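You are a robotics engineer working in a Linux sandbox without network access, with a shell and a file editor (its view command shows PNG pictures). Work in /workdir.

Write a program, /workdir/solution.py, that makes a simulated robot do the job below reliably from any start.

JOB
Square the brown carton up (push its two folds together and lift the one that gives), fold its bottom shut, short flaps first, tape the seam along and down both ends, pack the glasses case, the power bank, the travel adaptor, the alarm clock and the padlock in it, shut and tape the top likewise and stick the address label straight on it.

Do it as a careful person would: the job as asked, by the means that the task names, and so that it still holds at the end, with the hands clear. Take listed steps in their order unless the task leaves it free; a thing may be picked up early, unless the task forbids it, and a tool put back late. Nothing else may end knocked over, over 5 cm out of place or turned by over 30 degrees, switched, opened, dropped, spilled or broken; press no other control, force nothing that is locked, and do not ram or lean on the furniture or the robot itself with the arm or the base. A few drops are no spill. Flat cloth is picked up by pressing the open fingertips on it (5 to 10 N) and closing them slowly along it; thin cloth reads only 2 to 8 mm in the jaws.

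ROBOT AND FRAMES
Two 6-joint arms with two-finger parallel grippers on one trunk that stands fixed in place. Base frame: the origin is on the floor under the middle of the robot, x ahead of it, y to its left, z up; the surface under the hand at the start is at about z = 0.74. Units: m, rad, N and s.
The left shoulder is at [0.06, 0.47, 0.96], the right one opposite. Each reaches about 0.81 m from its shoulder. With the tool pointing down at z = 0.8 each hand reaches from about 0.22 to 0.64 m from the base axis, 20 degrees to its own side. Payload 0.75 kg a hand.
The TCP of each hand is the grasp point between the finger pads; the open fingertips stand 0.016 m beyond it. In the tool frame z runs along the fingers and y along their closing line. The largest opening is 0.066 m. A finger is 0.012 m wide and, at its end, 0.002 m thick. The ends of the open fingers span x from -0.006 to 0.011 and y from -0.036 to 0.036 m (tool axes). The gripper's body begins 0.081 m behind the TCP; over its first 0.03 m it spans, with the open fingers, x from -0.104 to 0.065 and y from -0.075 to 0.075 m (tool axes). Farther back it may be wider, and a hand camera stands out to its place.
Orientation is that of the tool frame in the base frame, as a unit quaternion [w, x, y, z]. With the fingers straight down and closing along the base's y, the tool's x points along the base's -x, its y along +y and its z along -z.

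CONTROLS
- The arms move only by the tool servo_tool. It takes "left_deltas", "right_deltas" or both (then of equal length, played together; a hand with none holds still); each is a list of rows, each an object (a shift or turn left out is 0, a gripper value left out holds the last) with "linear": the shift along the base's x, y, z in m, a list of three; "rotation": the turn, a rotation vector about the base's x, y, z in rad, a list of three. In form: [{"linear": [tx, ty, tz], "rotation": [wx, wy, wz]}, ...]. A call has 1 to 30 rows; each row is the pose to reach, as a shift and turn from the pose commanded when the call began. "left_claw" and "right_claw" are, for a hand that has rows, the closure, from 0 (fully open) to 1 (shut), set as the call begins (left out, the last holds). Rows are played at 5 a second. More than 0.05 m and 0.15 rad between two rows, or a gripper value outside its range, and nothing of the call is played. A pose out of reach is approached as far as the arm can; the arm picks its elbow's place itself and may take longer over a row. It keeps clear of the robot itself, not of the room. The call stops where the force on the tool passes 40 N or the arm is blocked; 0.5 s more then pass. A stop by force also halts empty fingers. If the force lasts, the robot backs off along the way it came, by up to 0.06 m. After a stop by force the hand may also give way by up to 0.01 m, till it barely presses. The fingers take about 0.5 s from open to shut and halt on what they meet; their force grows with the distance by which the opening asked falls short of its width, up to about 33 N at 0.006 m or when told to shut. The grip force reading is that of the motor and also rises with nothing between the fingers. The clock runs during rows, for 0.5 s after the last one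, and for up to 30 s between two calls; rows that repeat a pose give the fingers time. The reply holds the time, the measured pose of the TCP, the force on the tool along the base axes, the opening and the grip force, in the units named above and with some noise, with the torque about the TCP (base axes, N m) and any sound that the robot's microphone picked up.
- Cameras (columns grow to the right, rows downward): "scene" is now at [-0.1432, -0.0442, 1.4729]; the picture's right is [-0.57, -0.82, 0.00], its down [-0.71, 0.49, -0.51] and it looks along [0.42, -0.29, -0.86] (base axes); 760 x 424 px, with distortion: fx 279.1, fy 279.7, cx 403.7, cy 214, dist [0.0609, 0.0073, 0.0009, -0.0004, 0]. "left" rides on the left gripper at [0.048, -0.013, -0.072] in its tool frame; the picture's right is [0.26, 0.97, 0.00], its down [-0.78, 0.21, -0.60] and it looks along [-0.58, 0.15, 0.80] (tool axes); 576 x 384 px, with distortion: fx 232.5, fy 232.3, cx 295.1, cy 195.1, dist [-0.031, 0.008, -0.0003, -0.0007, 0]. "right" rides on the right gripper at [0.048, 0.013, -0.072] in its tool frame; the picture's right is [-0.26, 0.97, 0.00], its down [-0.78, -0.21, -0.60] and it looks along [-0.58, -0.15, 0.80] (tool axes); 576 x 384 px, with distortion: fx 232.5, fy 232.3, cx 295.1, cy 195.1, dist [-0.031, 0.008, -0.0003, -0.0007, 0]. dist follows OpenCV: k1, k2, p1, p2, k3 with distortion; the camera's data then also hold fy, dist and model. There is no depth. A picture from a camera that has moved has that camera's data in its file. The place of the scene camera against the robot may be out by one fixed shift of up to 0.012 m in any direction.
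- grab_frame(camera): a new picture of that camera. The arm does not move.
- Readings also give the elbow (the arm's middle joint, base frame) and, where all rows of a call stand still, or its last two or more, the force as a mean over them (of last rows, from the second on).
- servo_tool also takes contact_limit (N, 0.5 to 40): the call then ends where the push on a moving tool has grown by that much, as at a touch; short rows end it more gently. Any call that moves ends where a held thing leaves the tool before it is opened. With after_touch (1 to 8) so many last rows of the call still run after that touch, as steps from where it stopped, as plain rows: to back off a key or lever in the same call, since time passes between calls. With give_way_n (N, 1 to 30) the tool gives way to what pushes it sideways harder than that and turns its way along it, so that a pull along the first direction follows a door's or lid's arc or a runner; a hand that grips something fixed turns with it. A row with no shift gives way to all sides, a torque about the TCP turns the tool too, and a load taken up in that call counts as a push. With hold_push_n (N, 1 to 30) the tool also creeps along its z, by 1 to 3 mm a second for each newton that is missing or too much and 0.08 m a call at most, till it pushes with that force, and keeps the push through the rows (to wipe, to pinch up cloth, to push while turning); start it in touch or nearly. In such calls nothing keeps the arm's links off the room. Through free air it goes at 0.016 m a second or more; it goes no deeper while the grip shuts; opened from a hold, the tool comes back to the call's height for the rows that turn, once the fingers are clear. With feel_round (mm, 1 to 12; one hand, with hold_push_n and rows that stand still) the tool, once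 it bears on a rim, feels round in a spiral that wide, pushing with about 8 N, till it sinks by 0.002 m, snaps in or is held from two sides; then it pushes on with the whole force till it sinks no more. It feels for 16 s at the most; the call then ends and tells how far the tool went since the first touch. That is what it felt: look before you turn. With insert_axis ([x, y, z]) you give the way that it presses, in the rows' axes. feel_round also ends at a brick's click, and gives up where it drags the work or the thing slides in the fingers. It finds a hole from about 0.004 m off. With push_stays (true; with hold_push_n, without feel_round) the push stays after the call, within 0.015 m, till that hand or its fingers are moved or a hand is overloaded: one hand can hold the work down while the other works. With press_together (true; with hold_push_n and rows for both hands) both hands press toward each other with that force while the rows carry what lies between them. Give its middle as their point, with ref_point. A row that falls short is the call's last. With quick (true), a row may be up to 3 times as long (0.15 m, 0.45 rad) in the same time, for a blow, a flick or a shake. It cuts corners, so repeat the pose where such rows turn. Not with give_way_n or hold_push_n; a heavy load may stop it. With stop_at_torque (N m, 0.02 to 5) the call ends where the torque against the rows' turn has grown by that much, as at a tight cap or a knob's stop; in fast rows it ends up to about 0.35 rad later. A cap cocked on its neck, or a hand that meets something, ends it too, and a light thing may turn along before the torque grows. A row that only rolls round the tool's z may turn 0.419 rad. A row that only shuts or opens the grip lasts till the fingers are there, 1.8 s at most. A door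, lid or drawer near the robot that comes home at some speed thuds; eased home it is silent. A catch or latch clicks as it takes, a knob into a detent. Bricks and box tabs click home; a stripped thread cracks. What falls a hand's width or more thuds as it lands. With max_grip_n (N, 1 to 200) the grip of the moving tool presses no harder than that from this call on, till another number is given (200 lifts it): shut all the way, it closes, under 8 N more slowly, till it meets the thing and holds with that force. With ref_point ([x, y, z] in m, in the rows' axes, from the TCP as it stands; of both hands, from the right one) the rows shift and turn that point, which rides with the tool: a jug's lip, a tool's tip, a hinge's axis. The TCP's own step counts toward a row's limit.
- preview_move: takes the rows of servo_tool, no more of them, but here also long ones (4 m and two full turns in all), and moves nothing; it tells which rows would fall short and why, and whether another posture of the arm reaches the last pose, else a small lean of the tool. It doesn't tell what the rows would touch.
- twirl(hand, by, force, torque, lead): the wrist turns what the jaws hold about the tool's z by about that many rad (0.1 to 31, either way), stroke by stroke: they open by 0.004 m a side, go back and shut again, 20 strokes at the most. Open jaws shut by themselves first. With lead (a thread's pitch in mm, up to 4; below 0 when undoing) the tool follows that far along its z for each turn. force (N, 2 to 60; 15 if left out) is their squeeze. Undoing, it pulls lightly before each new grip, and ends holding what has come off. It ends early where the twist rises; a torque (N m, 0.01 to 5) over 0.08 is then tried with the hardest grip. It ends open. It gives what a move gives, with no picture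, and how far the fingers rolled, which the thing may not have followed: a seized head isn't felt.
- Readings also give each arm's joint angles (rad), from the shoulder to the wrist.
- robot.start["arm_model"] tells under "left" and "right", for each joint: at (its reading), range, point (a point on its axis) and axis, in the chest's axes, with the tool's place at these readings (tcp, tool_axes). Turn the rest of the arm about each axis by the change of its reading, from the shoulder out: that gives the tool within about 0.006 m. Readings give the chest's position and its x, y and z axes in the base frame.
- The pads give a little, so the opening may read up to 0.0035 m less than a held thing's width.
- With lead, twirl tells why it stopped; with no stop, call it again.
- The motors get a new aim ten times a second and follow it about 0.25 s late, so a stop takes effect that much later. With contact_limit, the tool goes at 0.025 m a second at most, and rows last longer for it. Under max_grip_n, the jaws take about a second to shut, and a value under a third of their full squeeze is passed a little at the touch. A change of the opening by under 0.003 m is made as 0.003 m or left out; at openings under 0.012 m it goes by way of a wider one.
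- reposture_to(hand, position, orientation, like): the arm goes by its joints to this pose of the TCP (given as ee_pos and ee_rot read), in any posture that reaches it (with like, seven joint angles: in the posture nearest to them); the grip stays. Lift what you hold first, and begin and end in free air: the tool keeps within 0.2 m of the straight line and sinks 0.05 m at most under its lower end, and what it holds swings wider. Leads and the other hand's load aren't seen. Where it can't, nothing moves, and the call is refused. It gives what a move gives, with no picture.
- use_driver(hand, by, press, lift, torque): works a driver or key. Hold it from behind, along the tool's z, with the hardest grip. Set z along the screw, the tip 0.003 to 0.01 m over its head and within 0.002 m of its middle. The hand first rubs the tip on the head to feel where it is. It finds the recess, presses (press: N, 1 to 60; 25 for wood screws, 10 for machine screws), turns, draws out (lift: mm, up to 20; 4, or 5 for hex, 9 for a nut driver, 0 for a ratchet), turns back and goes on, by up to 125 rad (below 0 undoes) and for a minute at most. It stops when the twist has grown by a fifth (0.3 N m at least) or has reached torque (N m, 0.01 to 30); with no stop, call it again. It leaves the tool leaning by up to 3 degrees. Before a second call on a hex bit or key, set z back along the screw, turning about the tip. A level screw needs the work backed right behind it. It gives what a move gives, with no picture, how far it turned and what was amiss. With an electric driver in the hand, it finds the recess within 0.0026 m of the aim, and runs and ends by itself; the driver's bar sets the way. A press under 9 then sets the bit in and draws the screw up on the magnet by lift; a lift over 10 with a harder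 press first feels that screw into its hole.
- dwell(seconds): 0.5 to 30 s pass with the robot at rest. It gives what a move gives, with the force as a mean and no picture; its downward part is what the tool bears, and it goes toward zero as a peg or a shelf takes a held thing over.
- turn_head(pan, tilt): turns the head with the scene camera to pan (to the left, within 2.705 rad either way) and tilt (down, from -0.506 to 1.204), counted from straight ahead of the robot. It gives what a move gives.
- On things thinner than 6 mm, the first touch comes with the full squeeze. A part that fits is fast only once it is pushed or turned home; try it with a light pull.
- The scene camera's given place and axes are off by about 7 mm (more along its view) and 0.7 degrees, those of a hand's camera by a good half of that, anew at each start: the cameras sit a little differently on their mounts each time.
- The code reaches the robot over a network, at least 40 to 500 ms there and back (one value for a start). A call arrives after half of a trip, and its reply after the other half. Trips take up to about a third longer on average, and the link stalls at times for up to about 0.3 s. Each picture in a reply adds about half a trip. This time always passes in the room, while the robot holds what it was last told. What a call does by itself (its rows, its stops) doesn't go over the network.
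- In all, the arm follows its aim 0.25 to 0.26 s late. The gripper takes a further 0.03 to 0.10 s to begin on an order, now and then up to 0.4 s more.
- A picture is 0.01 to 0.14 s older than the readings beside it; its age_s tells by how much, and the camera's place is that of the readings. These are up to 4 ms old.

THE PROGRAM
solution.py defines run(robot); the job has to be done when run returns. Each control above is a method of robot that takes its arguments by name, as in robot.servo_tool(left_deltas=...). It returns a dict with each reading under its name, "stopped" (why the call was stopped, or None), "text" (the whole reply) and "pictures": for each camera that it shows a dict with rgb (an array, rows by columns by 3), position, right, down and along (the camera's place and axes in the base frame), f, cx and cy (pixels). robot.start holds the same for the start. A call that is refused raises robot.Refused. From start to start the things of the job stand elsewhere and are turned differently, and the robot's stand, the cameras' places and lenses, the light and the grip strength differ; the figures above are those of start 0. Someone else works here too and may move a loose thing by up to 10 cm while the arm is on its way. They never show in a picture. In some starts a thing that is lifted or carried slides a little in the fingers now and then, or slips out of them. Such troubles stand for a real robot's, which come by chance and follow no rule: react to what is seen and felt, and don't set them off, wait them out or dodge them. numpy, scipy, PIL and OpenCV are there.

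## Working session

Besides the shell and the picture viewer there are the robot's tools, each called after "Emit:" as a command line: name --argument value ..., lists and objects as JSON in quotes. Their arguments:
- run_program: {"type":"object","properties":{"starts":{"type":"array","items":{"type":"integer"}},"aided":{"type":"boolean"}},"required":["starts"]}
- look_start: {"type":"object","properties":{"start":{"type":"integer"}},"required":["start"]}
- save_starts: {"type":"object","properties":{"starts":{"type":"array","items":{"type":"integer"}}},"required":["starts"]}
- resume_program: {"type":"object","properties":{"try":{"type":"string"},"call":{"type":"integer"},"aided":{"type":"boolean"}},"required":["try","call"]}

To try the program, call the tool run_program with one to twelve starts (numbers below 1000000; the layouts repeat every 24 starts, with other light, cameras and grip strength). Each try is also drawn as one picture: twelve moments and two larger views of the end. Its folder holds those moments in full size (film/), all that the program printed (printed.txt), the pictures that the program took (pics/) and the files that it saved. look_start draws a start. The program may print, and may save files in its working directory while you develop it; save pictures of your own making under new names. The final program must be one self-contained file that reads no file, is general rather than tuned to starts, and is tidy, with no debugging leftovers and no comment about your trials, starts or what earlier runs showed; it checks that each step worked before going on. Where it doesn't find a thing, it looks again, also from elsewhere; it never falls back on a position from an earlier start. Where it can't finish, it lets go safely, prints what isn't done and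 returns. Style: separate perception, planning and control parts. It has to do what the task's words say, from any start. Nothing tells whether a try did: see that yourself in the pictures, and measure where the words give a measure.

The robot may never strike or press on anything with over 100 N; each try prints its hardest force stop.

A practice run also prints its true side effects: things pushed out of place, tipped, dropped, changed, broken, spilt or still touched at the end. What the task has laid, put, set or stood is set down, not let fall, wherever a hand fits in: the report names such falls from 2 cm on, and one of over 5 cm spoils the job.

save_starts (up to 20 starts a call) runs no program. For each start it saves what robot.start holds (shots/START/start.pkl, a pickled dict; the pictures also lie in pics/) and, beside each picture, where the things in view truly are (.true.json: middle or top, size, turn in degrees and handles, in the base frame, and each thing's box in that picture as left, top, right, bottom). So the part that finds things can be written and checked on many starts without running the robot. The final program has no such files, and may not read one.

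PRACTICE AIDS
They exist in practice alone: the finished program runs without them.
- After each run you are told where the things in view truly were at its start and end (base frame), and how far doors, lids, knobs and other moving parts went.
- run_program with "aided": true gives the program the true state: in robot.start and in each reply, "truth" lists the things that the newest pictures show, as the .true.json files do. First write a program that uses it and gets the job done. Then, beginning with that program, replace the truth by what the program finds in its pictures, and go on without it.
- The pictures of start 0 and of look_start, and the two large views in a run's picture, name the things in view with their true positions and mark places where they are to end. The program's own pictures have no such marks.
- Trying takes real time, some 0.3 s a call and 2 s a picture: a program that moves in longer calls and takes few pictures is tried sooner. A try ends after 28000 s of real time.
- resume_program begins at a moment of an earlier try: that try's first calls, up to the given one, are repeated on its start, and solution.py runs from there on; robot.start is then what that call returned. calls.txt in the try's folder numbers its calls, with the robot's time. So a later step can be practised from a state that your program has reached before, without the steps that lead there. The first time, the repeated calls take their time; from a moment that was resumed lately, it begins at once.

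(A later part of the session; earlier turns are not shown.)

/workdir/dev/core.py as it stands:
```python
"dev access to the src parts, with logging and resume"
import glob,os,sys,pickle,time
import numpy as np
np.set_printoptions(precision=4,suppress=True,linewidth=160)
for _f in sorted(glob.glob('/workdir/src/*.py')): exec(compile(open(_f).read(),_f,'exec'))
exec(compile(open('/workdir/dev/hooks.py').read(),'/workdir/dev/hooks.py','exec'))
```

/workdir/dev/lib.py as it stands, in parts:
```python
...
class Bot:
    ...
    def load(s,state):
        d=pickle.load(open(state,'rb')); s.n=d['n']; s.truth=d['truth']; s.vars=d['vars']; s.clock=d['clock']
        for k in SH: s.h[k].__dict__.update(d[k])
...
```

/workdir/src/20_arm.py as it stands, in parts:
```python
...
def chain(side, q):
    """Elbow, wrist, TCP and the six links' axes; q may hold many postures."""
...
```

```bash
cd /workdir && for n in 025 026 028 031; do echo "#### $n"; cat runs/${n}_*/solution.py; echo; done
```

```text
#### 025
import sys; sys.path.insert(0,'/workdir/dev')
from lib import *
def run(robot):
    b=begin(robot,(24,33)); HL,HR=b.h['left'],b.h['right']
    q=A(0.59,0.33,0.764)
    r=b.move(left=[(A(0.5,0.1,0.87),None),(A(0.5,0.3,0.87),None),(q+Z*0.07,None),(q,None)],v=0.12)
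    if r['stopped']: return
    b.grip('left',0,3); b.move(left=(q+Z*0.09,None))
    c=A(0.497,-0.145,0.7435); U=A(0,1,0); W=A(1,0,0)
    RL=tool(-68,53,-90); RR=tool(90,85); eR=A(-0.006,0,0.016)
    b.grip('left',1)
    pr=c-U*0.318; RV=tool(90,90)
    b.jump('right',*at(pr+A(0,-0.008,0.08),RV,eR)); b.move(right=at(pr-U*0.008+Z*0.002,RV,eR),v=0.06)
    c=c+U*0.025; pl=c+U*0.1245-W*0.02+A(0,0,-0.0015); pr=c-U*0.318
    b.move(right=at(pr-U*0.003,RR,eR),v=0.04); b.see()
    b.jump('left',*at(pl+A(0,0.01,0.08),RL)); 
    b.move(left=at(pl+U*0.008,RL),v=0.06); b.see()
    HL.F=A(0,-18,-1); HR.F=A(0,18,0); b.rows({'left':[at(pl,RL)]*9,'right':[at(pr,RR,eR)]*9}); b.see()
    def R_(a):
        p=c-U*0.1215+0.1965*(-np.cos(D(a))*U+np.sin(D(a))*Z)-0.0065*Z
        return at(p,tool(90,85+15*np.clip((a-20)/40,0,1)),eR)
    def L_(a):
        f=np.clip((a-45)/45,0,1); return at(pl,tool(-68,53-10*f,-90))
    a0=2
    for a,F,V in ((8,18,0),(14,15,1),(25,10,1.5),(45,6,2),(70,4,3),(85,3,4)):
        HL.F=A(0,-F,-1); HR.F=A(0,F,-V); aa=np.linspace(a0,a,4)[1:]; a0=a
        b.move(left=[L_(x) for x in aa],right=[R_(x) for x in aa],v=0.05); b.see()
        if b.truth['brown carton left wall']['now']<4: return

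#### 026
import sys; sys.path.insert(0,'/workdir/dev')
from lib import *
def run(robot):
    b=begin(robot,(25,54)); HL,HR=b.h['left'],b.h['right']
    c=A(0.497,-0.125,0.7435); U=A(0,1,0); W=A(1,0,0); eR=A(-0.006,0,0.016)
    pl=c+U*0.1295-W*0.02+A(0,0,-0.0015)
    def R_(a):
        p=c-U*0.1215+0.1965*(-np.cos(D(a))*U+np.sin(D(a))*Z)-0.0065*Z
        return at(p,tool(90,85+35*np.clip((a-20)/50,0,1)),eR)
    a0=45
    for a,F,V in ((60,6,4),(75,6,7)):
        HL.F=A(0,-F/2,-1); HR.F=A(0,F,-V); aa=np.linspace(a0,a,4)[1:]; a0=a
        b.move(left=at(pl,tool(-68,50,-90)),right=[R_(x) for x in aa],v=0.05); b.see()
    HL.F=A(0,0,0); b.move(left=(HL.dp+A(0,0.02,0.02),None),v=0.05); b.see()
    b.move(left=(HL.dp+A(-0.05,0.15,0.15),None),v=0.15); b.see()
    for a,F,V in ((90,3,7),(105,1,6),(120,0,5),(140,0,4)):
        HR.F=A(0,F,-V); aa=np.linspace(a0,a,4)[1:]; a0=a
        b.move(right=[R_(x) for x in aa],v=0.05); b.see()

#### 028
import sys; sys.path.insert(0,'/workdir/dev')
from lib import *
def run(robot):
    b=begin(robot,(26,58)); HL,HR=b.h['left'],b.h['right']
    c=A(0.497,-0.126,0.7435); U=A(0,1,0); W=A(1,0,0); eR=A(-0.006,0,0.016)
    def R_(a):
        p=c-U*0.1215+0.1965*(-np.cos(D(a))*U+np.sin(D(a))*Z)-0.0065*Z-U*0.12*np.tan(D(max(a-88,0)))
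        return at(p,tool(90,np.interp(a,(20,70,90,130),(85,120,112,95))),eR)
    a0=75
    for a,F,V in ((90,4,4),(105,5,6),(120,3,7),(135,1,7),(110,2,4),(90,2,2),(60,1,0),(40,0,0),(25,0,0)):
        HL.F=A(0,-F,-1); HR.F=A(0,F,-V); aa=np.linspace(a0,a,4)[1:]; a0=a
        b.move(left=(HL.dp,None),right=[R_(x) for x in aa],v=0.05); b.see()
    HL.F=HR.F=A(0,0,0)
    b.move(left=(HL.dp+A(0,0.01,0.1),None),right=(HR.dp+A(0,-0.03,0.05),None),v=0.06); b.see()

#### 031
import sys; sys.path.insert(0,'/workdir/dev')
from lib import *
def run(robot):
    b=begin(robot,(28,64)); HL,HR=b.h['left'],b.h['right']
    U=A(0,1,0); eR=A(-0.0015,0,0.016)
    def R_(a,y): return at(A(0.497,y,0.7435+0.188*np.sin(D(a))-0.0035*np.cos(D(a))),tool(90,np.interp(a,(120,150),(100,70))),eR)
    HL.F=A(0,-3,0); HR.F=A(0,3,-5)
    b.move(left=(HL.dp,None),right=R_(133,-0.2),v=0.03); b.see()
    HL.F=A(0,0,0); HR.F=A(0,0,-6)
    b.move(left=(HL.dp+A(-0.01,0.04,0.01),None),right=R_(140,-0.2),v=0.03); b.see()
    b.move(left=(HL.dp+A(-0.05,0.15,0.15),None),v=0.15); b.see()
    for a in (155,168,176): b.move(right=R_(a,-0.2),v=0.04); b.see()
    b.wait(5); HR.F=A(0,0,-2)
    for a,y in ((160,-0.2),(140,-0.2),(120,-0.21),(100,-0.24)): b.move(right=R_(a,y),v=0.04); b.see()
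    HR.F=A(0,0,0); b.move(right=(HR.dp+A(0,-0.05,0.0),None),v=0.04); b.see();  b.move(right=(HR.dp+A(0,-0.1,0.0),None),v=0.04); b.see()
```

```bash
cd /workdir && for n in 065 076 082 085 087 088; do echo "#### $n"; cat runs/${n}_*/solution.py; echo; done
```

```text
#### 065
import sys; sys.path.insert(0,'/workdir/dev')
from steps import *
def run(robot):
    b=begin(robot,(44,197)); HL,HR=b.h['left'],b.h['right']
    HL.F=-Z*16-A(0,6,0); b.move(left=(HL.dp-A(0.015,0.08,0),Rz(D(-1))@HL.dR),v=0.03); HL.F=-Z*20; b.grip('left',0,5); b.see()
    c,w=boxpose(b,0.9363); print(c,w)
    G=gunpick(b,A(0.511,-0.57,0.769),5)
    t=b.truth.get('red tape gun',{'tilt':0}); print('tilt',t['tilt'])
    G=Gun(G.g,44+t['tilt'],180)
    tape(b,G,c,w)

#### 076
import sys; sys.path.insert(0,'/workdir/dev')
from steps import *
def run(robot):
    b=begin(robot,(65,234)); HL,HR=b.h['left'],b.h['right']
    G=Gun(A(-0.037,-0.017,-0.007),50,180); Y=Rz(D(23)); W,U=Y[:,0],Y[:,1]; c=A(0.4416,-0.245,0.9345)
    T,go=tape(b,G,c,23,skip='tools')
    def rip(): return 'heard: rip' in b.last['text']
    def centre():
        b.see('scene','gun'); t=b.truth
        box=A(*t['brown carton']['centre'])+W*0.0995; d=(box-c)@W; print('  off',round(d,4)); c[:]=c+W*d
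    HL.F=Z*0; b.grip('left',0.65,10,quiet=True); b.move(left=(HL.dp+Z*0.015,None)); go(0.029,0.014,-12,Z*0); centre()
    p,R=at(c+U*0.112+W*0.088+Z*0.002,Y@tool(-116,18,0))
    b.move(left=[(p+Z*0.015,R),(p,R)],claw={'left':0.8},v=0.05); HL.F=-Z*10; b.grip('left',0.8,5); centre()
    go(0.05,0.014,-12,Z*0)
    for f in (0,0.5,1,1.5,2,2.5,3,4,5,6):
        print('f',f); go(0.05+f*0.001,0.012,-12,-Z*f,0.005)
        if rip(): break
    N=5
    go(0.09,0.012,-25,U*1.5-Z*N,0.025); go(0.117,0.012,-35,U-Z*N,0.025); centre()
    go(0.122,0.012,-45,-Z*2); go(0.138,0.011,-55,Z*0); go(0.143,-0.002,-56,Z*0,0.02,-Z*10+U*1); go(0.141,-0.012,-56,-U*1,0.02,-Z*10+U*1.5)
    for f in (2,3,4,5,6,7):
        print('f',f); go(0.1405,-0.012-f*0.0003,-56,-U*f-Z*1,0.001,-Z*10+U*f*0.7)
        if rip(): break
    centre()
    for z in (-0.024,-0.034,-0.044,-0.054,-0.064,-0.074): go(0.1405,z,-56,-U*(f+0.5)-Z*1.5,0.02)
    centre()
    for th in range(-45,-15,5):
        go(0.1405,-0.06,th,-U*3,0.06)
        if 'snap' in b.last['text']: break
    go(0.165,-0.05,th,Z*0,L=-Z*8); b.move(right=[T(0.16,0.04,-35),T(-0.1,0.08,0),T(-0.25,0.08,30)],v=0.12)
    HL.F=Z*0; b.grip('left',0.8,5); b.move(left=(HL.dp+Z*0.04+U*0.08,None)); b.see('scene','gun')

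#### 082
import sys; sys.path.insert(0,'/workdir/dev')
from steps import *
def run(robot):
    b=begin(robot,(81,253)); HL,HR=b.h['left'],b.h['right']
    G=Gun(A(-0.037,-0.017,-0.007),50,180); Y=Rz(D(23)); W,U=Y[:,0],Y[:,1]; c=A(0.4461,-0.2431,0.9345)+W*0.008
    T,go=tape(b,G,c,23,skip='tools')
    for f in (3,4,5,6,7,8,9):
        print('f',f); go(0.1405,-0.007-f*0.0003,-65,-U*f-Z*1,0.001,-Z*13+U*f*0.8)
        if b.heard: break
    b.see('scene','gun')
    for z in np.arange(-0.015,-0.066,-0.008): go(0.1405,z,-65,-U*f-Z*1.5,0.02)
    b.see('scene','gun')

#### 085
import sys; sys.path.insert(0,'/workdir/dev')
from core import *
def run(robot):
    r=begin(robot,(79,283)); L,R=r.left,r.right
    box=Frame(0.454,-0.247,27); lab=Frame(0.63,0.168,0)
    r.blocks['carton']=Block(box,(-.102,.102),(-.13,.13),(0,0.938)); r.blocks['feeder']=Block(lab,(-.065,.08),(-.06,.06),(0,0.817))
    r.blocks['items']=Block(Frame(0.45,0.2,0),(-.1,.1),(-.15,.17),(0,0.775)); r.blocks['card']=Block(Frame(0.75,-0.3,0),(-.03,.1),(-.2,.2),(0,1.0))
    rep=r.call('preview_move',left_deltas=[{'linear':[0,0,0]}]); print(rep['text']); print(L.commanded[0])
    r.travel('right',HOME['right'])
    T=lab.tool(0,18,90); g=tip_at(lab.at(-0.047,0,0.8155),T)
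    r.travel('left',shifted(g,vec(-0.04,0,0.035)),then=[g],claw=0.5); see(r,'left','label')
    r.move(left=[shifted(g,vec(-0.035,0,0.003)),g],speed=0.04); see(r,'left','label')
    r.grip('left',1,6,max_grip_n=200); see(r,'left','label')
    for d in ((0,0,0.01),(0,0,0.03),(0.005,0,0.06),(0.01,0,0.1),(0,0,0.15)):
        r.move(left=shifted(g,vec(*d)),speed=0.03); see(r,'left','label','feeder')
    see(r,'scene','label')

#### 087
import sys; sys.path.insert(0,'/workdir/dev')
from core import *
def run(robot):
    r=begin(robot,(85,302)); L,R=r.left,r.right
    box=Frame(0.454,-0.247,27); top=0.9365
    def H(u,z,pitch): return tip_at(box.at(0,u+0.045,top+z),box.tool(-90,pitch,90))
    r.move(left=shifted(L.aim,vec(-0.08,0,0.1)))
    r.travel('right',tip_at(box.at(-0.13,0.0,top+0.07),box.tool(20,40,0)),claw=0)
    r.travel('left',H(0.03,0.125,15),then=[H(0.046,0.006,42)]); see(r,'right','label')
    for u,z,p in ((0.025,0.08,18),(0.032,0.055,24),(0.04,0.03,32),(0.046,0.006,42)):
        r.move(left=H(u,z,p),speed=0.03); see(r,'right','label')
    r.grip('left',0.88,5); see(r,'right','label')
    for u,z in ((0.06,0.008),(0.08,0.01),(0.12,0.03)):
        r.move(left=H(u,z,42),speed=0.03); see(r,'right','label')
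    see(r,'scene','label')

#### 088
import sys; sys.path.insert(0,'/workdir/dev')
from core import *
def run(robot):
    r=begin(robot,(87,314)); L,R=r.left,r.right
    lab=Frame(0.442,-0.202,27); top=0.9365; r.blocks['carton']=Block(Frame(0.412,-0.276,40),(-.102,.102),(-.13,.13),(0,0.938))
    def H(u,z,pitch): return tip_at(lab.at(0,u,top+z),lab.tool(-90,pitch,90))
    def P(u,z): return tip_at(lab.at(0,u,top+z),lab.tool(90,45,0))
    r.travel('right',P(-0.05,0.04),then=[P(0,0)],claw=0.3)
    r.move(right=P(-0.02,0.003),speed=0.05); R.push=-Z*6; r.move(right=P(-0.02,0.001),speed=0.01); see(r,'right','label')
    r.move(right=P(0.005,0.001),speed=0.02); see(r,'right','label'); R.push=-Z*10
    r.grip('left',0.88,5); r.hold()
    p=L.aim
    for u,z in ((0.01,0),(0.02,0),(0.03,0.0),(0.045,0.003),(0.07,0.02)):
        r.move(left=shifted(p,lab.U*u+Z*z),speed=0.02); see(r,'right','label')
    see(r,'scene','label')
```

View /workdir/start0/pics/000_scene.png

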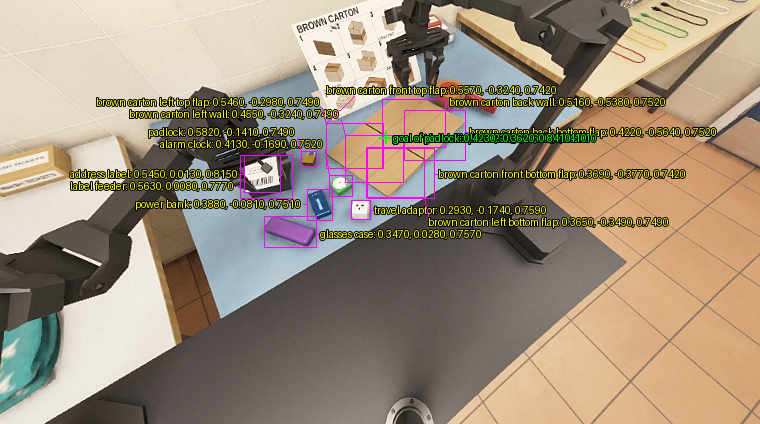

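```bash
cd /workdir && cat dev/layouts.py; cat dev/ov.py; ls shots/0 shots/0/pics; python3 - <<'E'
import json
d=json.load(open('/workdir/shots/0/pics/000_scene.true.json'))
for t in (d if isinstance(d,list) else d.get('things',d)): print(t)
E
```

```text
import sys; sys.path.insert(0,'/workdir/dev'); sys.path.insert(0,'/workdir/tmp')
from lib import *; from mont import montage
import glob
ims=[]
for n in range(24):
    st=pickle.load(open(f'/workdir/shots/{n}/start.pkl','rb')); pic=st['pictures']['scene']
    im=planeview(pic,A(0.85,0.5,0.74),A(0,-1,0),A(-1,0,0),(0,1.4),(0,0.7),0.0036,0)
    T={}
    for f in glob.glob(f'/workdir/shots/{n}/pics/*.true.json'):
        for t in json.load(open(f))['things']: T[t['name']]=t
    px=lambda p:(int((0.5-p[1])/0.0036),int((0.85-p[0])/0.0036))
    for k,t in T.items():
        if 'size' in t and 'centre' in t:
            c=A(*t['centre']); R=Rz(D(t['yaw'])); sx,sy=t['size'][0]/2,t['size'][1]/2; q=[(-sx,-sy),(sx,-sy),(sx,sy),(-sx,sy)]
            if k=='brown carton': q=[(-.124,-.146),(.315,-.146),(.315,.146),(-.124,.146)]
            cv2.polylines(im,[np.array([px(c+R@A(a,b,0)) for a,b in q])],True,(0,0,255) if 'feeder' in k else (0,255,255),1)
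    cv2.line(im,px((0.85,0)),px((0.15,0)),(0,255,0),1); cv2.line(im,px((0.45,0.5)),px((0.45,-0.9)),(0,255,0),1)
    cv2.putText(im,str(n),(3,16),0,0.6,(0,0,255),2); ims.append(im)
cv2.imwrite('/workdir/tmp/v.png',montage(ims,4))
import sys,glob,os; sys.path[:0]=['/workdir/dev','/workdir/tmp']
from lib import *; from mont import *
run=sys.argv[1]; run=sorted(glob.glob('/workdir/runs/*'),key=os.path.getmtime)[-1] if run=='last' else glob.glob(f'/workdir/runs/{run}*')[0]
ims=[]
for f in sorted(glob.glob(run+'/my/*.pkl')):
    if sys.argv[4:] and not any(x in os.path.basename(f) for x in sys.argv[4:]): continue
    d=pickle.load(open(f,'rb')); p=d['pic']; im=cv2.resize(p['rgb'][:,:,::-1],None,fx=2,fy=2,interpolation=cv2.INTER_CUBIC)
    for t in d['truth']:
        if 'size' in t and 'centre' in t:
            P=np.array([(a,b,c) for a in(-.5,.5) for b in(-.5,.5) for c in(-.5,.5)])*t['size']@Rz(D(t['yaw'])).T+t['centre']
            if ((P-p['position'])@p['along']).min()<0.02: continue
            u=np.round(project(p,P)*2+.5).astype(int)
            for i in range(8):
                for k in(1,2,4):
                    if not i&k: cv2.line(im,u[i].tolist(),u[i|k].tolist(),(0,0,255),1)
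    ims.append(im if 'scene' in f else cv2.rotate(im,cv2.ROTATE_180))
cv2.imwrite('/workdir/tmp/v.png',montage(ims,int(sys.argv[2]),float(sys.argv[3])/2))
shots/0:
pics
start.pkl

shots/0/pics:
000_left.json
000_left.png
000_left.true.json
000_right.json
000_right.png
000_right.true.json
000_scene.json
000_scene.png
000_scene.true.json
{'name': 'brown carton', 'centre': [0.463, -0.35, 0.742], 'size': [0.25, 0.096, 0.004], 'yaw': -74.0, 'tilt': 0, 'foot_top_z': [0.74, 0.743]}
{'name': 'glasses case', 'centre': [0.347, 0.028, 0.757], 'size': [0.14, 0.052, 0.034], 'yaw': 35.0, 'tilt': 0, 'foot_top_z': [0.74, 0.774], 'box': [264, 216, 316, 247]}
{'name': 'brown carton inside', 'top': [0.423, -0.362, 0.841], 'size': [0.238, 0.183], 'yaw': -74.0}
{'name': 'power bank', 'centre': [0.388, -0.081, 0.751], 'size': [0.092, 0.048, 0.022], 'yaw': -9.0, 'tilt': 0, 'foot_top_z': [0.74, 0.762], 'box': [307, 189, 332, 220]}
{'name': 'travel adaptor', 'centre': [0.293, -0.174, 0.759], 'size': [0.048, 0.048, 0.038], 'yaw': 52.0, 'tilt': 0, 'foot_top_z': [0.74, 0.778], 'box': [351, 200, 370, 219]}
{'name': 'alarm clock', 'centre': [0.413, -0.169, 0.752], 'size': [0.056, 0.054, 0.025], 'yaw': -84.0, 'tilt': 0, 'foot_top_z': [0.74, 0.765], 'box': [329, 175, 352, 196]}
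{'name': 'padlock', 'centre': [0.582, -0.141, 0.749], 'size': [0.038, 0.064, 0.018], 'yaw': -131.0, 'tilt': 0, 'foot_top_z': [0.74, 0.758], 'box': [301, 151, 316, 166]}
{'name': 'address label', 'centre': [0.545, 0.013, 0.815], 'size': [0.092, 0.13, 0.0], 'yaw': -107.0, 'tilt': 0, 'foot_top_z': [0.815, 0.816], 'box': [244, 155, 280, 192]}
{'name': 'label feeder', 'centre': [0.563, 0.008, 0.777], 'size': [0.12, 0.118, 0.075], 'yaw': -107.0, 'tilt': 0, 'foot_top_z': [0.74, 0.815], 'box': [240, 155, 292, 198]}
{'name': 'brown carton left bottom flap', 'centre': [0.365, -0.349, 0.749], 'handles': [[0.334, -0.391, 0.75]], 'moves': 'turns', 'axis': [0.27, -0.96, 0.03], 'pivot': [0.413, -0.336, 0.749], 'now': 0.0, 'shut_open': [90.0, 0.0], 'box': [366, 147, 424, 197]}
{'name': 'brown carton front bottom flap', 'centre': [0.369, -0.377, 0.742], 'handles': [[0.319, -0.349, 0.742]], 'moves': 'turns', 'axis': [-0.27, 0.96, 0.0], 'pivot': [0.417, -0.364, 0.742], 'now': 0.0, 'shut_open': [90.0, 0.0], 'box': [367, 148, 434, 198]}
{'name': 'brown carton left wall', 'centre': [0.455, -0.324, 0.749], 'moves': 'turns', 'axis': [-0.96, -0.27, 0.0], 'pivot': [0.482, -0.418, 0.751], 'now': 2.0, 'shut_open': [90.0, 0.0], 'box': [345, 135, 403, 182]}
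{'name': 'brown carton back bottom flap', 'centre': [0.422, -0.564, 0.752], 'handles': [[0.394, -0.615, 0.752]], 'moves': 'turns', 'axis': [0.27, -0.96, 0.0], 'pivot': [0.47, -0.551, 0.752], 'now': 0.0, 'shut_open': [90.0, 0.0], 'box': [404, 110, 465, 160]}
{'name': 'brown carton back wall', 'centre': [0.516, -0.538, 0.752], 'moves': 'turns', 'axis': [-0.96, -0.27, 0.0], 'pivot': [0.55, -0.658, 0.75], 'now': 178.0, 'shut_open': [90.0, 0.0], 'box': [382, 99, 445, 147]}
{'name': 'brown carton left top flap', 'centre': [0.546, -0.298, 0.749], 'handles': [[0.585, -0.287, 0.749]], 'moves': 'turns', 'axis': [-0.27, 0.96, -0.03], 'pivot': [0.498, -0.312, 0.749], 'now': 0.0, 'shut_open': [90.0, 0.0], 'box': [326, 123, 383, 168]}
{'name': 'brown carton front top flap', 'centre': [0.557, -0.324, 0.742], 'handles': [[0.596, -0.313, 0.742]], 'moves': 'turns', 'axis': [0.27, -0.96, 0.0], 'pivot': [0.509, -0.337, 0.742], 'now': 0.0, 'shut_open': [90.0, 0.0], 'box': [326, 123, 382, 168]}
```

```bash
cd /workdir && python3 dev/layouts.py; python3 -c "
import cv2; print(cv2.imread('/workdir/tmp/v.png').shape)"
```

```text
(1170, 1556, 3)
```

View /workdir/tmp/v.png

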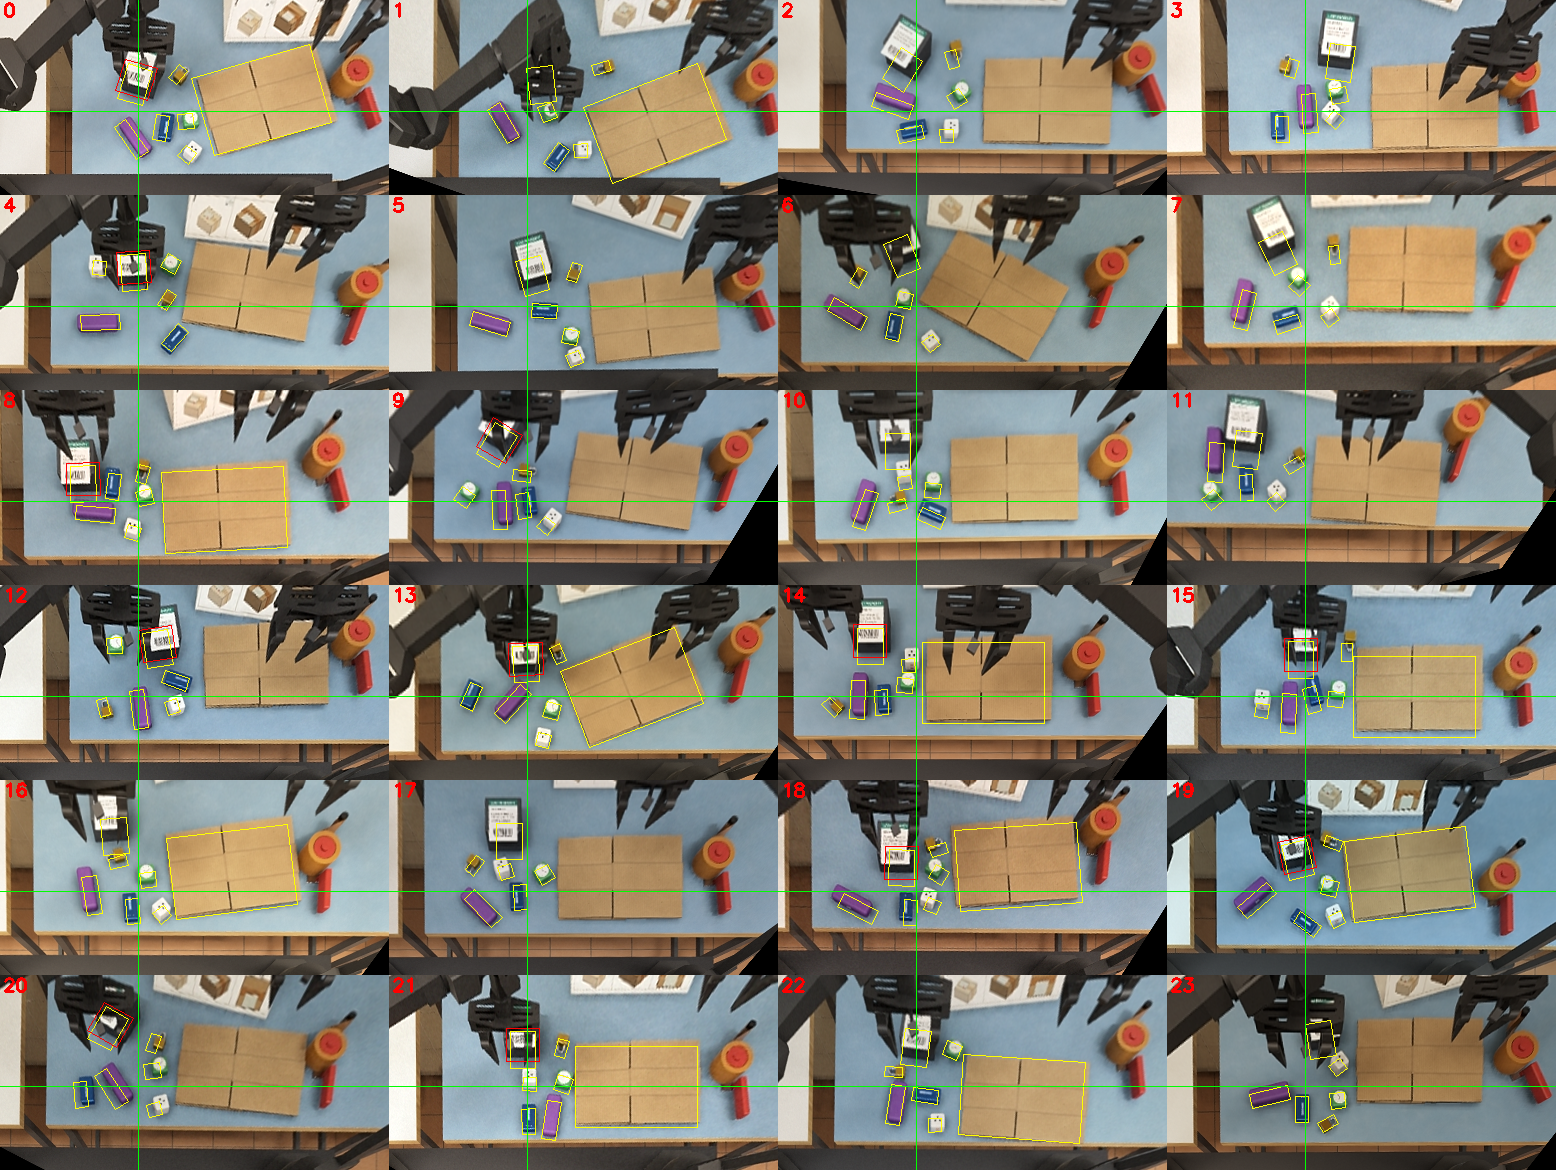

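```bash
cd /workdir && cat dev/calib0.py; echo; echo ------; cat dev/calib3.py; echo; echo -----; cat dev/fing.py; echo; cat runs/003_*/solution.py | head -30; ls runs | head -8; cat dev/view.py dev/log dev/res; cat tmp/mont.py
```

```text
import sys,glob; sys.path[:0]=['/workdir/dev','/workdir/tmp']
from lib import *; from mont import *
from scipy.optimize import least_squares
from scipy.spatial import ConvexHull
def bpoints(p,C):
    im=cv2.GaussianBlur(p['rgb'].astype(np.float32),(0,0),0.8); r,g,b=im[...,0],im[...,1],im[...,2]; s=r+g+b+1
    w=(r-b)/s
    card=(w>0.10)&(s>200)&(w<0.36); blue=(w<0.0)&(s>230)&(w>-0.2)
    n,lab,st,cen=cv2.connectedComponentsWithStats(card.astype(np.uint8))
    ys,xs=np.nonzero(card); P=onz(p,np.c_[xs,ys],0.75); ins=(np.abs(P[:,0]-C[0])<0.1)&(np.abs(P[:,1]-C[1]+0.0975)<0.18)
    cnt=np.bincount(lab[ys,xs][ins],minlength=n); keep=(cnt>0.3*st[:,4])&(cnt>100); keep[0]=False; card=keep[lab]
    v=cv2.GaussianBlur(r-b,(0,0),0.6); gx=cv2.Sobel(v,5,1,0);gy=cv2.Sobel(v,5,0,1)
    edge=card&~cv2.erode(card.astype(np.uint8),np.ones((3,3))).astype(bool)
    ys,xs=np.nonzero(edge); ys=ys[::2];xs=xs[::2]; N=-np.c_[gx[ys,xs],gy[ys,xs]]; N/=np.linalg.norm(N,axis=1,keepdims=True)+1e-9
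    t=np.arange(-5,7.01,0.25); U=(xs[:,None]+N[:,:1]*t).astype(np.float32); V=(ys[:,None]+N[:,1:]*t).astype(np.float32)
    prof=cv2.remap(v,U,V,cv2.INTER_LINEAR); ok=cv2.remap(blue.astype(np.uint8),U[:,-1:],V[:,-1:],cv2.INTER_NEAREST)[:,0]>0
    ok&=cv2.remap(card.astype(np.uint8),U[:,:1],V[:,:1],cv2.INTER_NEAREST)[:,0]>0
    mid=(prof[:,0]+prof[:,-1])/2; k=(prof>mid[:,None]).sum(1)-0.5; tt=t[0]+k*0.25
    E=(np.c_[xs,ys]+N*tt[:,None])[ok]
    dark=cv2.morphologyEx(s,cv2.MORPH_BLACKHAT,np.ones((13,13)))
    near=cv2.morphologyEx(card.astype(np.uint8),cv2.MORPH_CLOSE,np.ones((13,13))); near=cv2.erode(near,np.ones((9,9)))>0
    ys,xs=np.nonzero(near&(dark>0.35*cv2.dilate(s,np.ones((13,13))))); 
    return E,np.c_[xs,ys][::2].astype(float)
def norm_pts(p,uv):
    if len(uv)==0: return np.zeros((0,3))
    return rays(p,uv)@np.array([p['right'],p['down'],p['along']]).T
def model(C,g):
    # g: half depth, left end, right end
    d,l,r=g[:3]
    pts=[(sx*d,y,z) for sx in(-1,1) for y,z in [(l,0.7405),(l,0.747),(-0.07,0.7535),(r,0.7535),(r,0.747),(-0.125,0.7405)]]
    return np.array(pts)+A(C[0],C[1],0)
def resid(Rc,pc,En,Sn,C,g,f):
    M=(model(C,g)-pc)@Rc
    M=M/np.maximum(M[:,2:],0.01); H=ConvexHull(M[:,:2]).equations
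    r1=(En@H.T).max(1)*f
    d=Sn@Rc.T; P=pc+d*((0.7535-pc[2])/d[:,2])[:,None]
    r2=(P[:,1]-C[1]-g[3])/np.linalg.norm(P-pc,axis=1)*f*0.3
    return np.r_[r1,r2]
G0=A(0.146,0.125,-0.32,-0.07)
def load(run,C):
    out=[]
    for f in sorted(glob.glob(run+'/my/*.pkl')):
        d=pickle.load(open(f,'rb')); p=d['pic']; k=f.split('_')[-1][:-4]
        E,S=bpoints(p,C); Rc=np.array([p['right'],p['down'],p['along']]).T
        o=dict(k=k,p=p,E=E,S=S,En=norm_pts(p,E),Sn=norm_pts(p,S),Rc=Rc,pc=p['position'],h=d['hands'].get(k),f=f)
        x=np.zeros(6)
        for sc in (20,6,2,0.7):
            fun=lambda x: np.r_[resid(rv(x[:3])@Rc,o['pc']+x[3:],o['En'],o['Sn'],C,G0,p['f']),x[:3]/0.1*sc,x[3:]/0.02*sc]
            sol=least_squares(fun,x,loss='cauchy',f_scale=sc,x_scale=[1,1,1,.3,.3,.3]); x=sol.x
        r=fun(x)[:len(E)]; o['x']=x; o['in']=np.mean(np.abs(r)<1.5); o['cov']=np.sqrt(np.diag(np.linalg.inv(sol.jac.T@sol.jac)))
        out.append(o)
    return out
if __name__=='__main__':
    C=A(0.497,-0.145); 
    for run in ['runs/006_start14','runs/006_start38']:
        O=load(run,C); pickle.dump(O,open('tmp/'+run.split('/')[1]+'.pkl','wb'))
        if run.endswith('14'):
          for o in O[::2]: print(o['k'],len(o['E']),round(o['in'],2),np.degrees(o['x'][:3]).round(1),(o['x'][3:]*1000).round(0),np.degrees(o['cov'][:3]).round(2))

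------
from calib0 import *; import fing
C=A(0.497,-0.145)
def campose(o,dq,m):
    k=o['k']; q=o['h']['q']; p0,R0=fk(k,q); p1,R1=fk(k,q+dq)
    Rc=R1@rv(m[:3])@R0.T@o['Rc']; pc=p1+R1@(R0.T@(o['pc']-p0)+m[3:]); return Rc,pc
for run in ['006_start14','006_start38']:
    O=pickle.load(open(f'tmp/{run}.pkl','rb'))
    for k in ['right','left']:
        S=[o for o in O if o['k']==k and o['in']>0.75]
        F=[fing.obs(o['p'],o['h'].get('rp',o['h']['p']),o['h'].get('rR',o['h']['R']),0.066) for o in S[:3]]; ms=np.array([fing.fit1(f) for f in F])
        for o in S: o['g']=gtorque(k,o['h']['q']); o['En']=o['En'][::3]; o['Sn']=o['Sn'][::4]
        print(run,k,len(S),'finger fit',np.degrees(ms.mean(0)[:3]).round(2),(ms.mean(0)[3:]*1000).round(1),(ms.std(0)[3:]*1000).round(1))
        for mode in ['off','off+comp']:
            def fun(x,sc):
                r=[fing.res(f,x[6:12])*3 for f in F]
                for o in S:
                    dq=x[:6].copy()
                    if 'comp' in mode: dq+=x[12:18]*o['g']
                    Rc,pc=campose(o,dq,x[6:12]); r.append(resid(Rc,pc,o['En'],o['Sn'],C,G0+x[18:22],o['p']['f']))
                return np.r_[np.concatenate(r),sc*3*x/np.r_[[0.05]*6,[0.007]*3,[0.003]*3,[0.05]*6,[0.003]*4]]
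            x=np.zeros(22); x[6:12]=ms.mean(0)
            for sc in (8,2,1): x=least_squares(fun,x,args=(sc,),loss='cauchy',f_scale=sc,max_nfev=12).x
            r=fun(x,1)[150:-22]
            print(' ',mode,'med',np.median(np.abs(r)).round(2),'p90',np.percentile(np.abs(r),90).round(2),'off',np.degrees(x[:6]).round(2),'cam',np.degrees(x[6:9]).round(2),(x[9:12]*1000).round(1),'geo',G0+x[18:22])
            if 'comp' in mode: print('       comp deg/Nm',np.degrees(x[12:18]).round(2))

-----
import sys; sys.path[:0]=['/workdir/dev','/workdir/tmp']
from lib import *; from mont import *
from scipy.optimize import least_squares
FING=[np.array(x) for x in ([[-0.0115,0.002,-0.02],[-0.0015,0.0006,0.016],[0.0086,0.0006,0.016],[0.0151,0.019,-0.02]],[[-0.0104,0.002,-0.02],[-0.0014,-0.0002,0.016],[0.0092,-0.0002,0.016],[0.0153,0.019,-0.02]])]
def pts(op,hs):
    P=[];T=[]
    for F,s in zip(FING,(-hs,hs)):
        F=(F+A(0,op/2,0))*A(1,s,1)
        for i,(f0,f1,n) in enumerate(((0.05,0.93,10),(0.25,0.75,5),(0.12,0.9,10))):
            P+=[F[i]+(F[i+1]-F[i])*f for f in np.linspace(f0,f1,n)]; T+=[unit(F[i+1]-F[i])*s]*n
    return np.array(P),np.array(T)
def cam(o,m):
    Q=rv(m[:3]); p=o['pic']; return dict(p,position=o['pc']+m[3:],right=Q@o['Rc'][:,0],down=Q@o['Rc'][:,1],along=Q@o['Rc'][:,2])
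def normals(o,m):
    c=cam(o,m); u=project(c,o['P']); t=project(c,o['P']+o['T']*1e-3)-u; t/=np.linalg.norm(t,axis=1,keepdims=True); return u,np.c_[t[:,1],-t[:,0]]
def match(o,m,rng):
    u,N=normals(o,m)
    s=np.arange(-rng-3,rng+3.01,0.25); X=(u[:,:1]+N[:,:1]*s).astype(np.float32); Y=(u[:,1:]+N[:,1:]*s).astype(np.float32)
    prof=cv2.remap(o['im'],X,Y,cv2.INTER_LINEAR); d=(prof[:,12:]-prof[:,:-12]); d=d[:,6:-6]; s=s[12:-12]
    k=d.argmax(1); mx=d.max(1); w=np.clip(d-0.6*mx[:,None],0,None)*(np.abs(np.arange(len(s))-k[:,None])<10)
    e=(w*s).sum(1)/(w.sum(1)+1e-6); o['E']=u+N*e[:,None]; o['N']=N; o['ok']=mx>30
def res(o,m): return ((project(cam(o,m),o['P'])-o['E'])*o['N']).sum(1)*o['ok']
def obs(pic,p,R,op):
    o=dict(pic=pic,pc=R.T@(pic['position']-p),Rc=R.T@np.array([pic['right'],pic['down'],pic['along']]).T,op=op,im=cv2.GaussianBlur(np.minimum(pic['rgb'].max(2),150).astype(np.float32),(0,0),0.8))
    o['P'],o['T']=pts(op,np.sign(o['pc'][1])); return o
SIG=A(*[D(0.3)]*3,*[0.0025]*3)
def fit1(o):
    m=np.zeros(6)
    for rng in (22,12,6,3):
        match(o,m,rng); m=least_squares(lambda m:np.r_[res(o,m),m/SIG*1.0],m,loss='cauchy',f_scale=rng/4,x_scale=SIG).x
    return m
if __name__=='__main__':
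    O=[]
    for n in range(24):
        st=pickle.load(open(f'/workdir/shots/{n}/start.pkl','rb'))
        for k in SH: O.append(dict(obs(st['pictures'][k],A(*st[k+'_ee_pos']),R_of(st[k+'_ee_rot']),0.066),k=k,n=n))
    M=np.array([fit1(o) for o in O]); r=np.array([res(o,m) for o,m in zip(O,M)]); print(np.percentile(np.abs(r),90,axis=1).round(1),np.mean([o['ok'] for o in O]))
    print(np.median(r,0).round(1)); M[:,:3]=np.degrees(M[:,:3]); M[:,3:]*=1000
    print('mean L',M[::2].mean(0),'R',M[1::2].mean(0)); print('std',M.std(0)); print(M[28:30])

import numpy as np, os, sys, time
from scipy.spatial.transform import Rotation as Rot
def q_of(R):
    x,y,z,w=Rot.from_matrix(R).as_quat(); return [w,x,y,z]
def frame(z,yhint):
    z=np.array(z,float); z/=np.linalg.norm(z); y=np.array(yhint,float); y-=z*(y@z); y/=np.linalg.norm(y)
    return np.column_stack([np.cross(y,z),y,z])
def run(robot):
    print(os.getcwd(), os.listdir('.'), sys.version, os.path.exists('/workdir/tmp/mont.py'))
    print([a for a in dir(robot) if not a.startswith('_')])
    for t in robot.start['truth']: print(t)
    def go(h,p,R):
        try:
            r=robot.reposture_to(hand=h,position=list(map(float,p)),orientation=list(map(float,q_of(R))))
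            print(h,p,'->',r[h+'_ee_pos'],r[h+'_ee_rot'],r['clock'],r['stopped'])
        except robot.Refused as e: print('refused',p,e)
    def pic(c):
        r=robot.grab_frame(camera=c); 
        return r
    go('right',[0.55,-0.30,0.95],frame([0.6,0,-0.8],[0,1,0])); r=pic('right'); print(r['text']); print(r.keys())
    go('right',[0.62,-0.25,0.92],frame([0.8,0,-0.6],[0,1,0])); pic('right')
    go('right',[0.52,-0.70,0.90],frame([-0.3,0,-1],[0,1,0])); pic('right')
    go('right',[0.48,-0.72,0.86],frame([0,0,-1],[0,1,0])); pic('right')
    go('left',[0.45,0.03,0.88],frame([0,0,-1],[0,1,0])); pic('left')
    r=robot.servo_tool(right_deltas=[{'linear':[0,0,0.03]},{'linear':[0,0,0.06]}]); print(r['text']); print(r['pictures'].keys())
    r=robot.turn_head(pan=-0.6,tilt=0.8); print(r['text']);print(r['pictures'].keys())
    r=robot.preview_move(right_deltas=[{'linear':[0.5,0,0.03]}]); print(r)
    for t in pic('scene')['truth']: print(t)
003_start15
004_start15
005_start15
006_start14
006_start38
007_start14
008_start14
009_start14
import sys,glob,os,cv2
sys.path.insert(0,'/workdir/tmp'); from mont import *
# view.py run [cols] [scale] [filter...]
def last(): return sorted(glob.glob('/workdir/runs/*'),key=os.path.getmtime)[-1]
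run=sys.argv[1]; run=last() if run=='last' else glob.glob(f'/workdir/runs/{run}*')[0]
cols=int(sys.argv[2]); sc=float(sys.argv[3]); flt=sys.argv[4:]
crop=None
if flt and flt[0].startswith('c:'): crop=list(map(int,flt[0][2:].split(','))); flt=flt[1:]
ims=[]
for f in sorted(glob.glob(run+'/my/*.png')):
    b=os.path.basename(f)
    if flt and not any(x in b for x in flt): continue
    i=cv2.imread(f)
    if 'scene' in b:
        if crop: i=i[crop[1]:crop[3],crop[0]:crop[2]]; i=cv2.resize(i,None,fx=576/i.shape[1],fy=576/i.shape[1],interpolation=cv2.INTER_CUBIC)
    else: i=cv2.rotate(i,cv2.ROTATE_180)
    i=i.copy(); cv2.putText(i,b[:-4],(4,16),0,0.55,(0,0,255),2); ims.append(i)
cv2.imwrite('/workdir/tmp/v.png',montage(ims,cols,sc)); print(run,len(ims))
#!/bin/bash
d=$(ls -dt /workdir/runs/*/ | head -1); echo $d; cat $d/log.txt | sed 's/  */ /g' | sed -E 's/ (back|front|left|right)[BT]=-?0(\.[0-4])? / /g; s/ (back|front|left|right)[BT]=-?0(\.[0-4])? / /g; s/ rows / /; s/\[ /[/g; s/ \]/]/g' | grep -E "${2:-.}" | tail -${1:-100}; cat $d/printed.txt | tail -8
#!/bin/bash
cd /workdir; dev/log ${1:-60}; python3 dev/view.py last ${2:-2} ${3:-1.0} ${@:4}
import sys, cv2, numpy as np
def montage(ims, cols, scale=1.0):
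    ims=[cv2.resize(i,None,fx=scale,fy=scale,interpolation=cv2.INTER_AREA if scale<1 else cv2.INTER_CUBIC) for i in ims]
    h=max(i.shape[0] for i in ims); w=max(i.shape[1] for i in ims)
    rows=(len(ims)+cols-1)//cols
    M=np.zeros((rows*h,cols*w,3),np.uint8)
    for k,i in enumerate(ims):
        M[(k//cols)*h:(k//cols)*h+i.shape[0],(k%cols)*w:(k%cols)*w+i.shape[1]]=i
    return M
```

```bash
cd /workdir && python3 - <<'E'
import sys; sys.path.insert(0,'dev')
from core import *
import json
for q in ([-0.1,-0.5,1.9,0,1.5,0],[-0.9,-0.7,2.1,0,1.5,0],[-0.9,-0.9,2.2,0,1.4,0]):
    e,w,p,_=chain('right',np.array(q)); print(e,w,p)
print(chain('left',vec(-0.9,-0.7,2.1,0,1.5,0))[2])
for n in range(24):
    st=pickle.load(open(f'shots/{n}/start.pkl','rb')); T={}
    for f in glob.glob(f'shots/{n}/pics/*.true.json'):
        for t in json.load(open(f))['things']: T[t['name']]=t
    g=lambda k:(T[k]['centre'],T[k]['yaw']) if k in T else None
    print(n,g('brown carton'),g('address label'),g('red tape gun'),st['left_ee_pos'],st['right_ee_pos'],st['chest position'][2])
print(st.keys())
E
```

```text
[-0.0311 -0.4609  1.2518] [ 0.2631 -0.4904  1.3028] [ 0.3106 -0.4951  1.1089]
[-0.0318 -0.3543  1.2278] [ 0.152  -0.5859  1.2788] [ 0.1817 -0.6233  1.0849]
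[-0.063  -0.3149  1.1932] [ 0.1166 -0.5414  1.2734] [ 0.1697 -0.6082  1.0929]
[0.1817 0.6233 1.0849]
0 ([0.463, -0.35, 0.742], -74.0) ([0.545, 0.013, 0.815], -107.0) None [0.3524, -0.0043, 0.961] [0.3668, -0.4278, 1.0377] 0.9599
1 ([0.371, -0.369, 0.742], -69.0) ([0.544, -0.049, 0.815], -84.0) None [0.2828, -0.0508, 0.9616] [0.383, -0.4171, 0.9873] 0.9601
2 None ([0.598, 0.052, 0.815], -122.0) None [0.4015, 0.5885, 0.9779] [0.3628, -0.3724, 1.005] 0.96
3 None ([0.624, -0.125, 0.815], -98.0) None [0.4052, 0.5751, 0.9536] [0.2746, -0.3726, 1.0106] 0.9603
4 None ([0.571, 0.017, 0.815], -87.0) None [0.3518, 0.0027, 0.9617] [0.3516, -0.3455, 1.0163] 0.9599
5 None ([0.559, -0.018, 0.815], -75.0) None [0.4097, 0.5592, 0.9533] [0.2679, -0.3788, 1.0624] 0.9599
6 None ([0.629, 0.053, 0.815], -68.0) None [0.2768, 0.0823, 1.0518] [0.3593, -0.2128, 1.0173] 0.96
7 None ([0.64, 0.1, 0.815], -65.0) None [0.3786, 0.644, 1.0344] [0.3552, -0.3284, 1.0886] 0.9601
8 ([0.412, -0.213, 0.742], -87.0) ([0.511, 0.2, 0.815], -89.0) None [0.3363, 0.1052, 1.0296] [0.3375, -0.2469, 1.0634] 0.9599
9 None ([0.652, 0.112, 0.815], -121.0) None [0.3504, 0.0335, 1.0131] [0.3501, -0.2265, 1.0227] 0.96
10 None ([0.63, 0.068, 0.815], -90.0) None [0.2841, 0.0486, 1.0439] [0.4324, -0.3933, 1.0041] 0.9601
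11 None ([0.634, 0.211, 0.815], -97.0) None [0.3156, 0.7266, 1.0161] [0.3343, -0.1113, 1.0307] 0.9599
12 None ([0.62, -0.068, 0.815], -81.0) None [0.3492, 0.0406, 1.0037] [0.3257, -0.3177, 1.034] 0.96
13 ([0.447, -0.287, 0.742], -69.0) ([0.565, 0.006, 0.815], -88.0) None [0.3516, 0.0125, 0.9615] [0.3708, -0.3401, 0.9876] 0.9599
14 ([0.497, -0.145, 0.742], -90.0) ([0.63, 0.168, 0.815], -90.0) None [0.3725, 0.1885, 1.0122] [0.2723, -0.0963, 1.0686] 0.9602
15 ([0.447, -0.295, 0.742], -90.0) ([0.58, 0.017, 0.815], -90.0) None [0.3518, -0.011, 0.9619] [0.3725, -0.3993, 1.0845] 0.9599
16 ([0.508, -0.241, 0.742], -83.0) ([0.646, 0.086, 0.815], -86.0) None [0.345, 0.0713, 1.0334] [0.4063, -0.3589, 1.0348] 0.9601
17 None ([0.63, 0.067, 0.815], -90.0) None [0.3682, 0.6595, 0.9981] [0.4335, -0.2708, 1.003] 0.9601
18 ([0.531, -0.27, 0.742], -86.0) ([0.533, 0.055, 0.815], -91.0) None [0.3481, 0.0546, 1.0109] [0.4299, -0.3609, 1.0055] 0.9599
19 ([0.498, -0.281, 0.742], -83.0) ([0.563, 0.028, 0.815], -77.0) None [0.3508, 0.0226, 0.9622] [0.4155, -0.336, 0.9975] 0.9598
20 None ([0.656, 0.111, 0.815], -120.0) None [0.3412, 0.088, 1.0004] [0.4369, -0.3334, 1.0173] 0.96
21 ([0.447, -0.295, 0.742], -90.0) ([0.58, 0.018, 0.815], -90.0) None [0.3498, 0.0347, 0.9619] [0.3431, -0.3962, 1.0849] 0.9601
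22 ([0.411, -0.283, 0.742], -94.0) ([0.587, 0.003, 0.815], -98.0) None [0.288, 0.0003, 1.0423] [0.3652, -0.3583, 1.0441] 0.9602
23 None ([0.616, -0.053, 0.815], -81.0) None [0.287, 0.0238, 1.0491] [0.3981, -0.3908, 0.9889] 0.96
dict_keys(['stopped', 'text', 'clock', 'left_ee_pos', 'left_ee_rot', 'left_wrist_force', 'left_ft_torque', 'left_opening', 'left_gripper_force', 'left_joint angles', 'left_elbow', 'right_ee_pos', 'right_ee_rot', 'right_wrist_force', 'right_ft_torque', 'right_opening', 'right_gripper_force', 'right_joint angles', 'right_elbow', 'chest position', 'chest axes', 'head pan, tilt', 'pictures', 'arm_model'])
```

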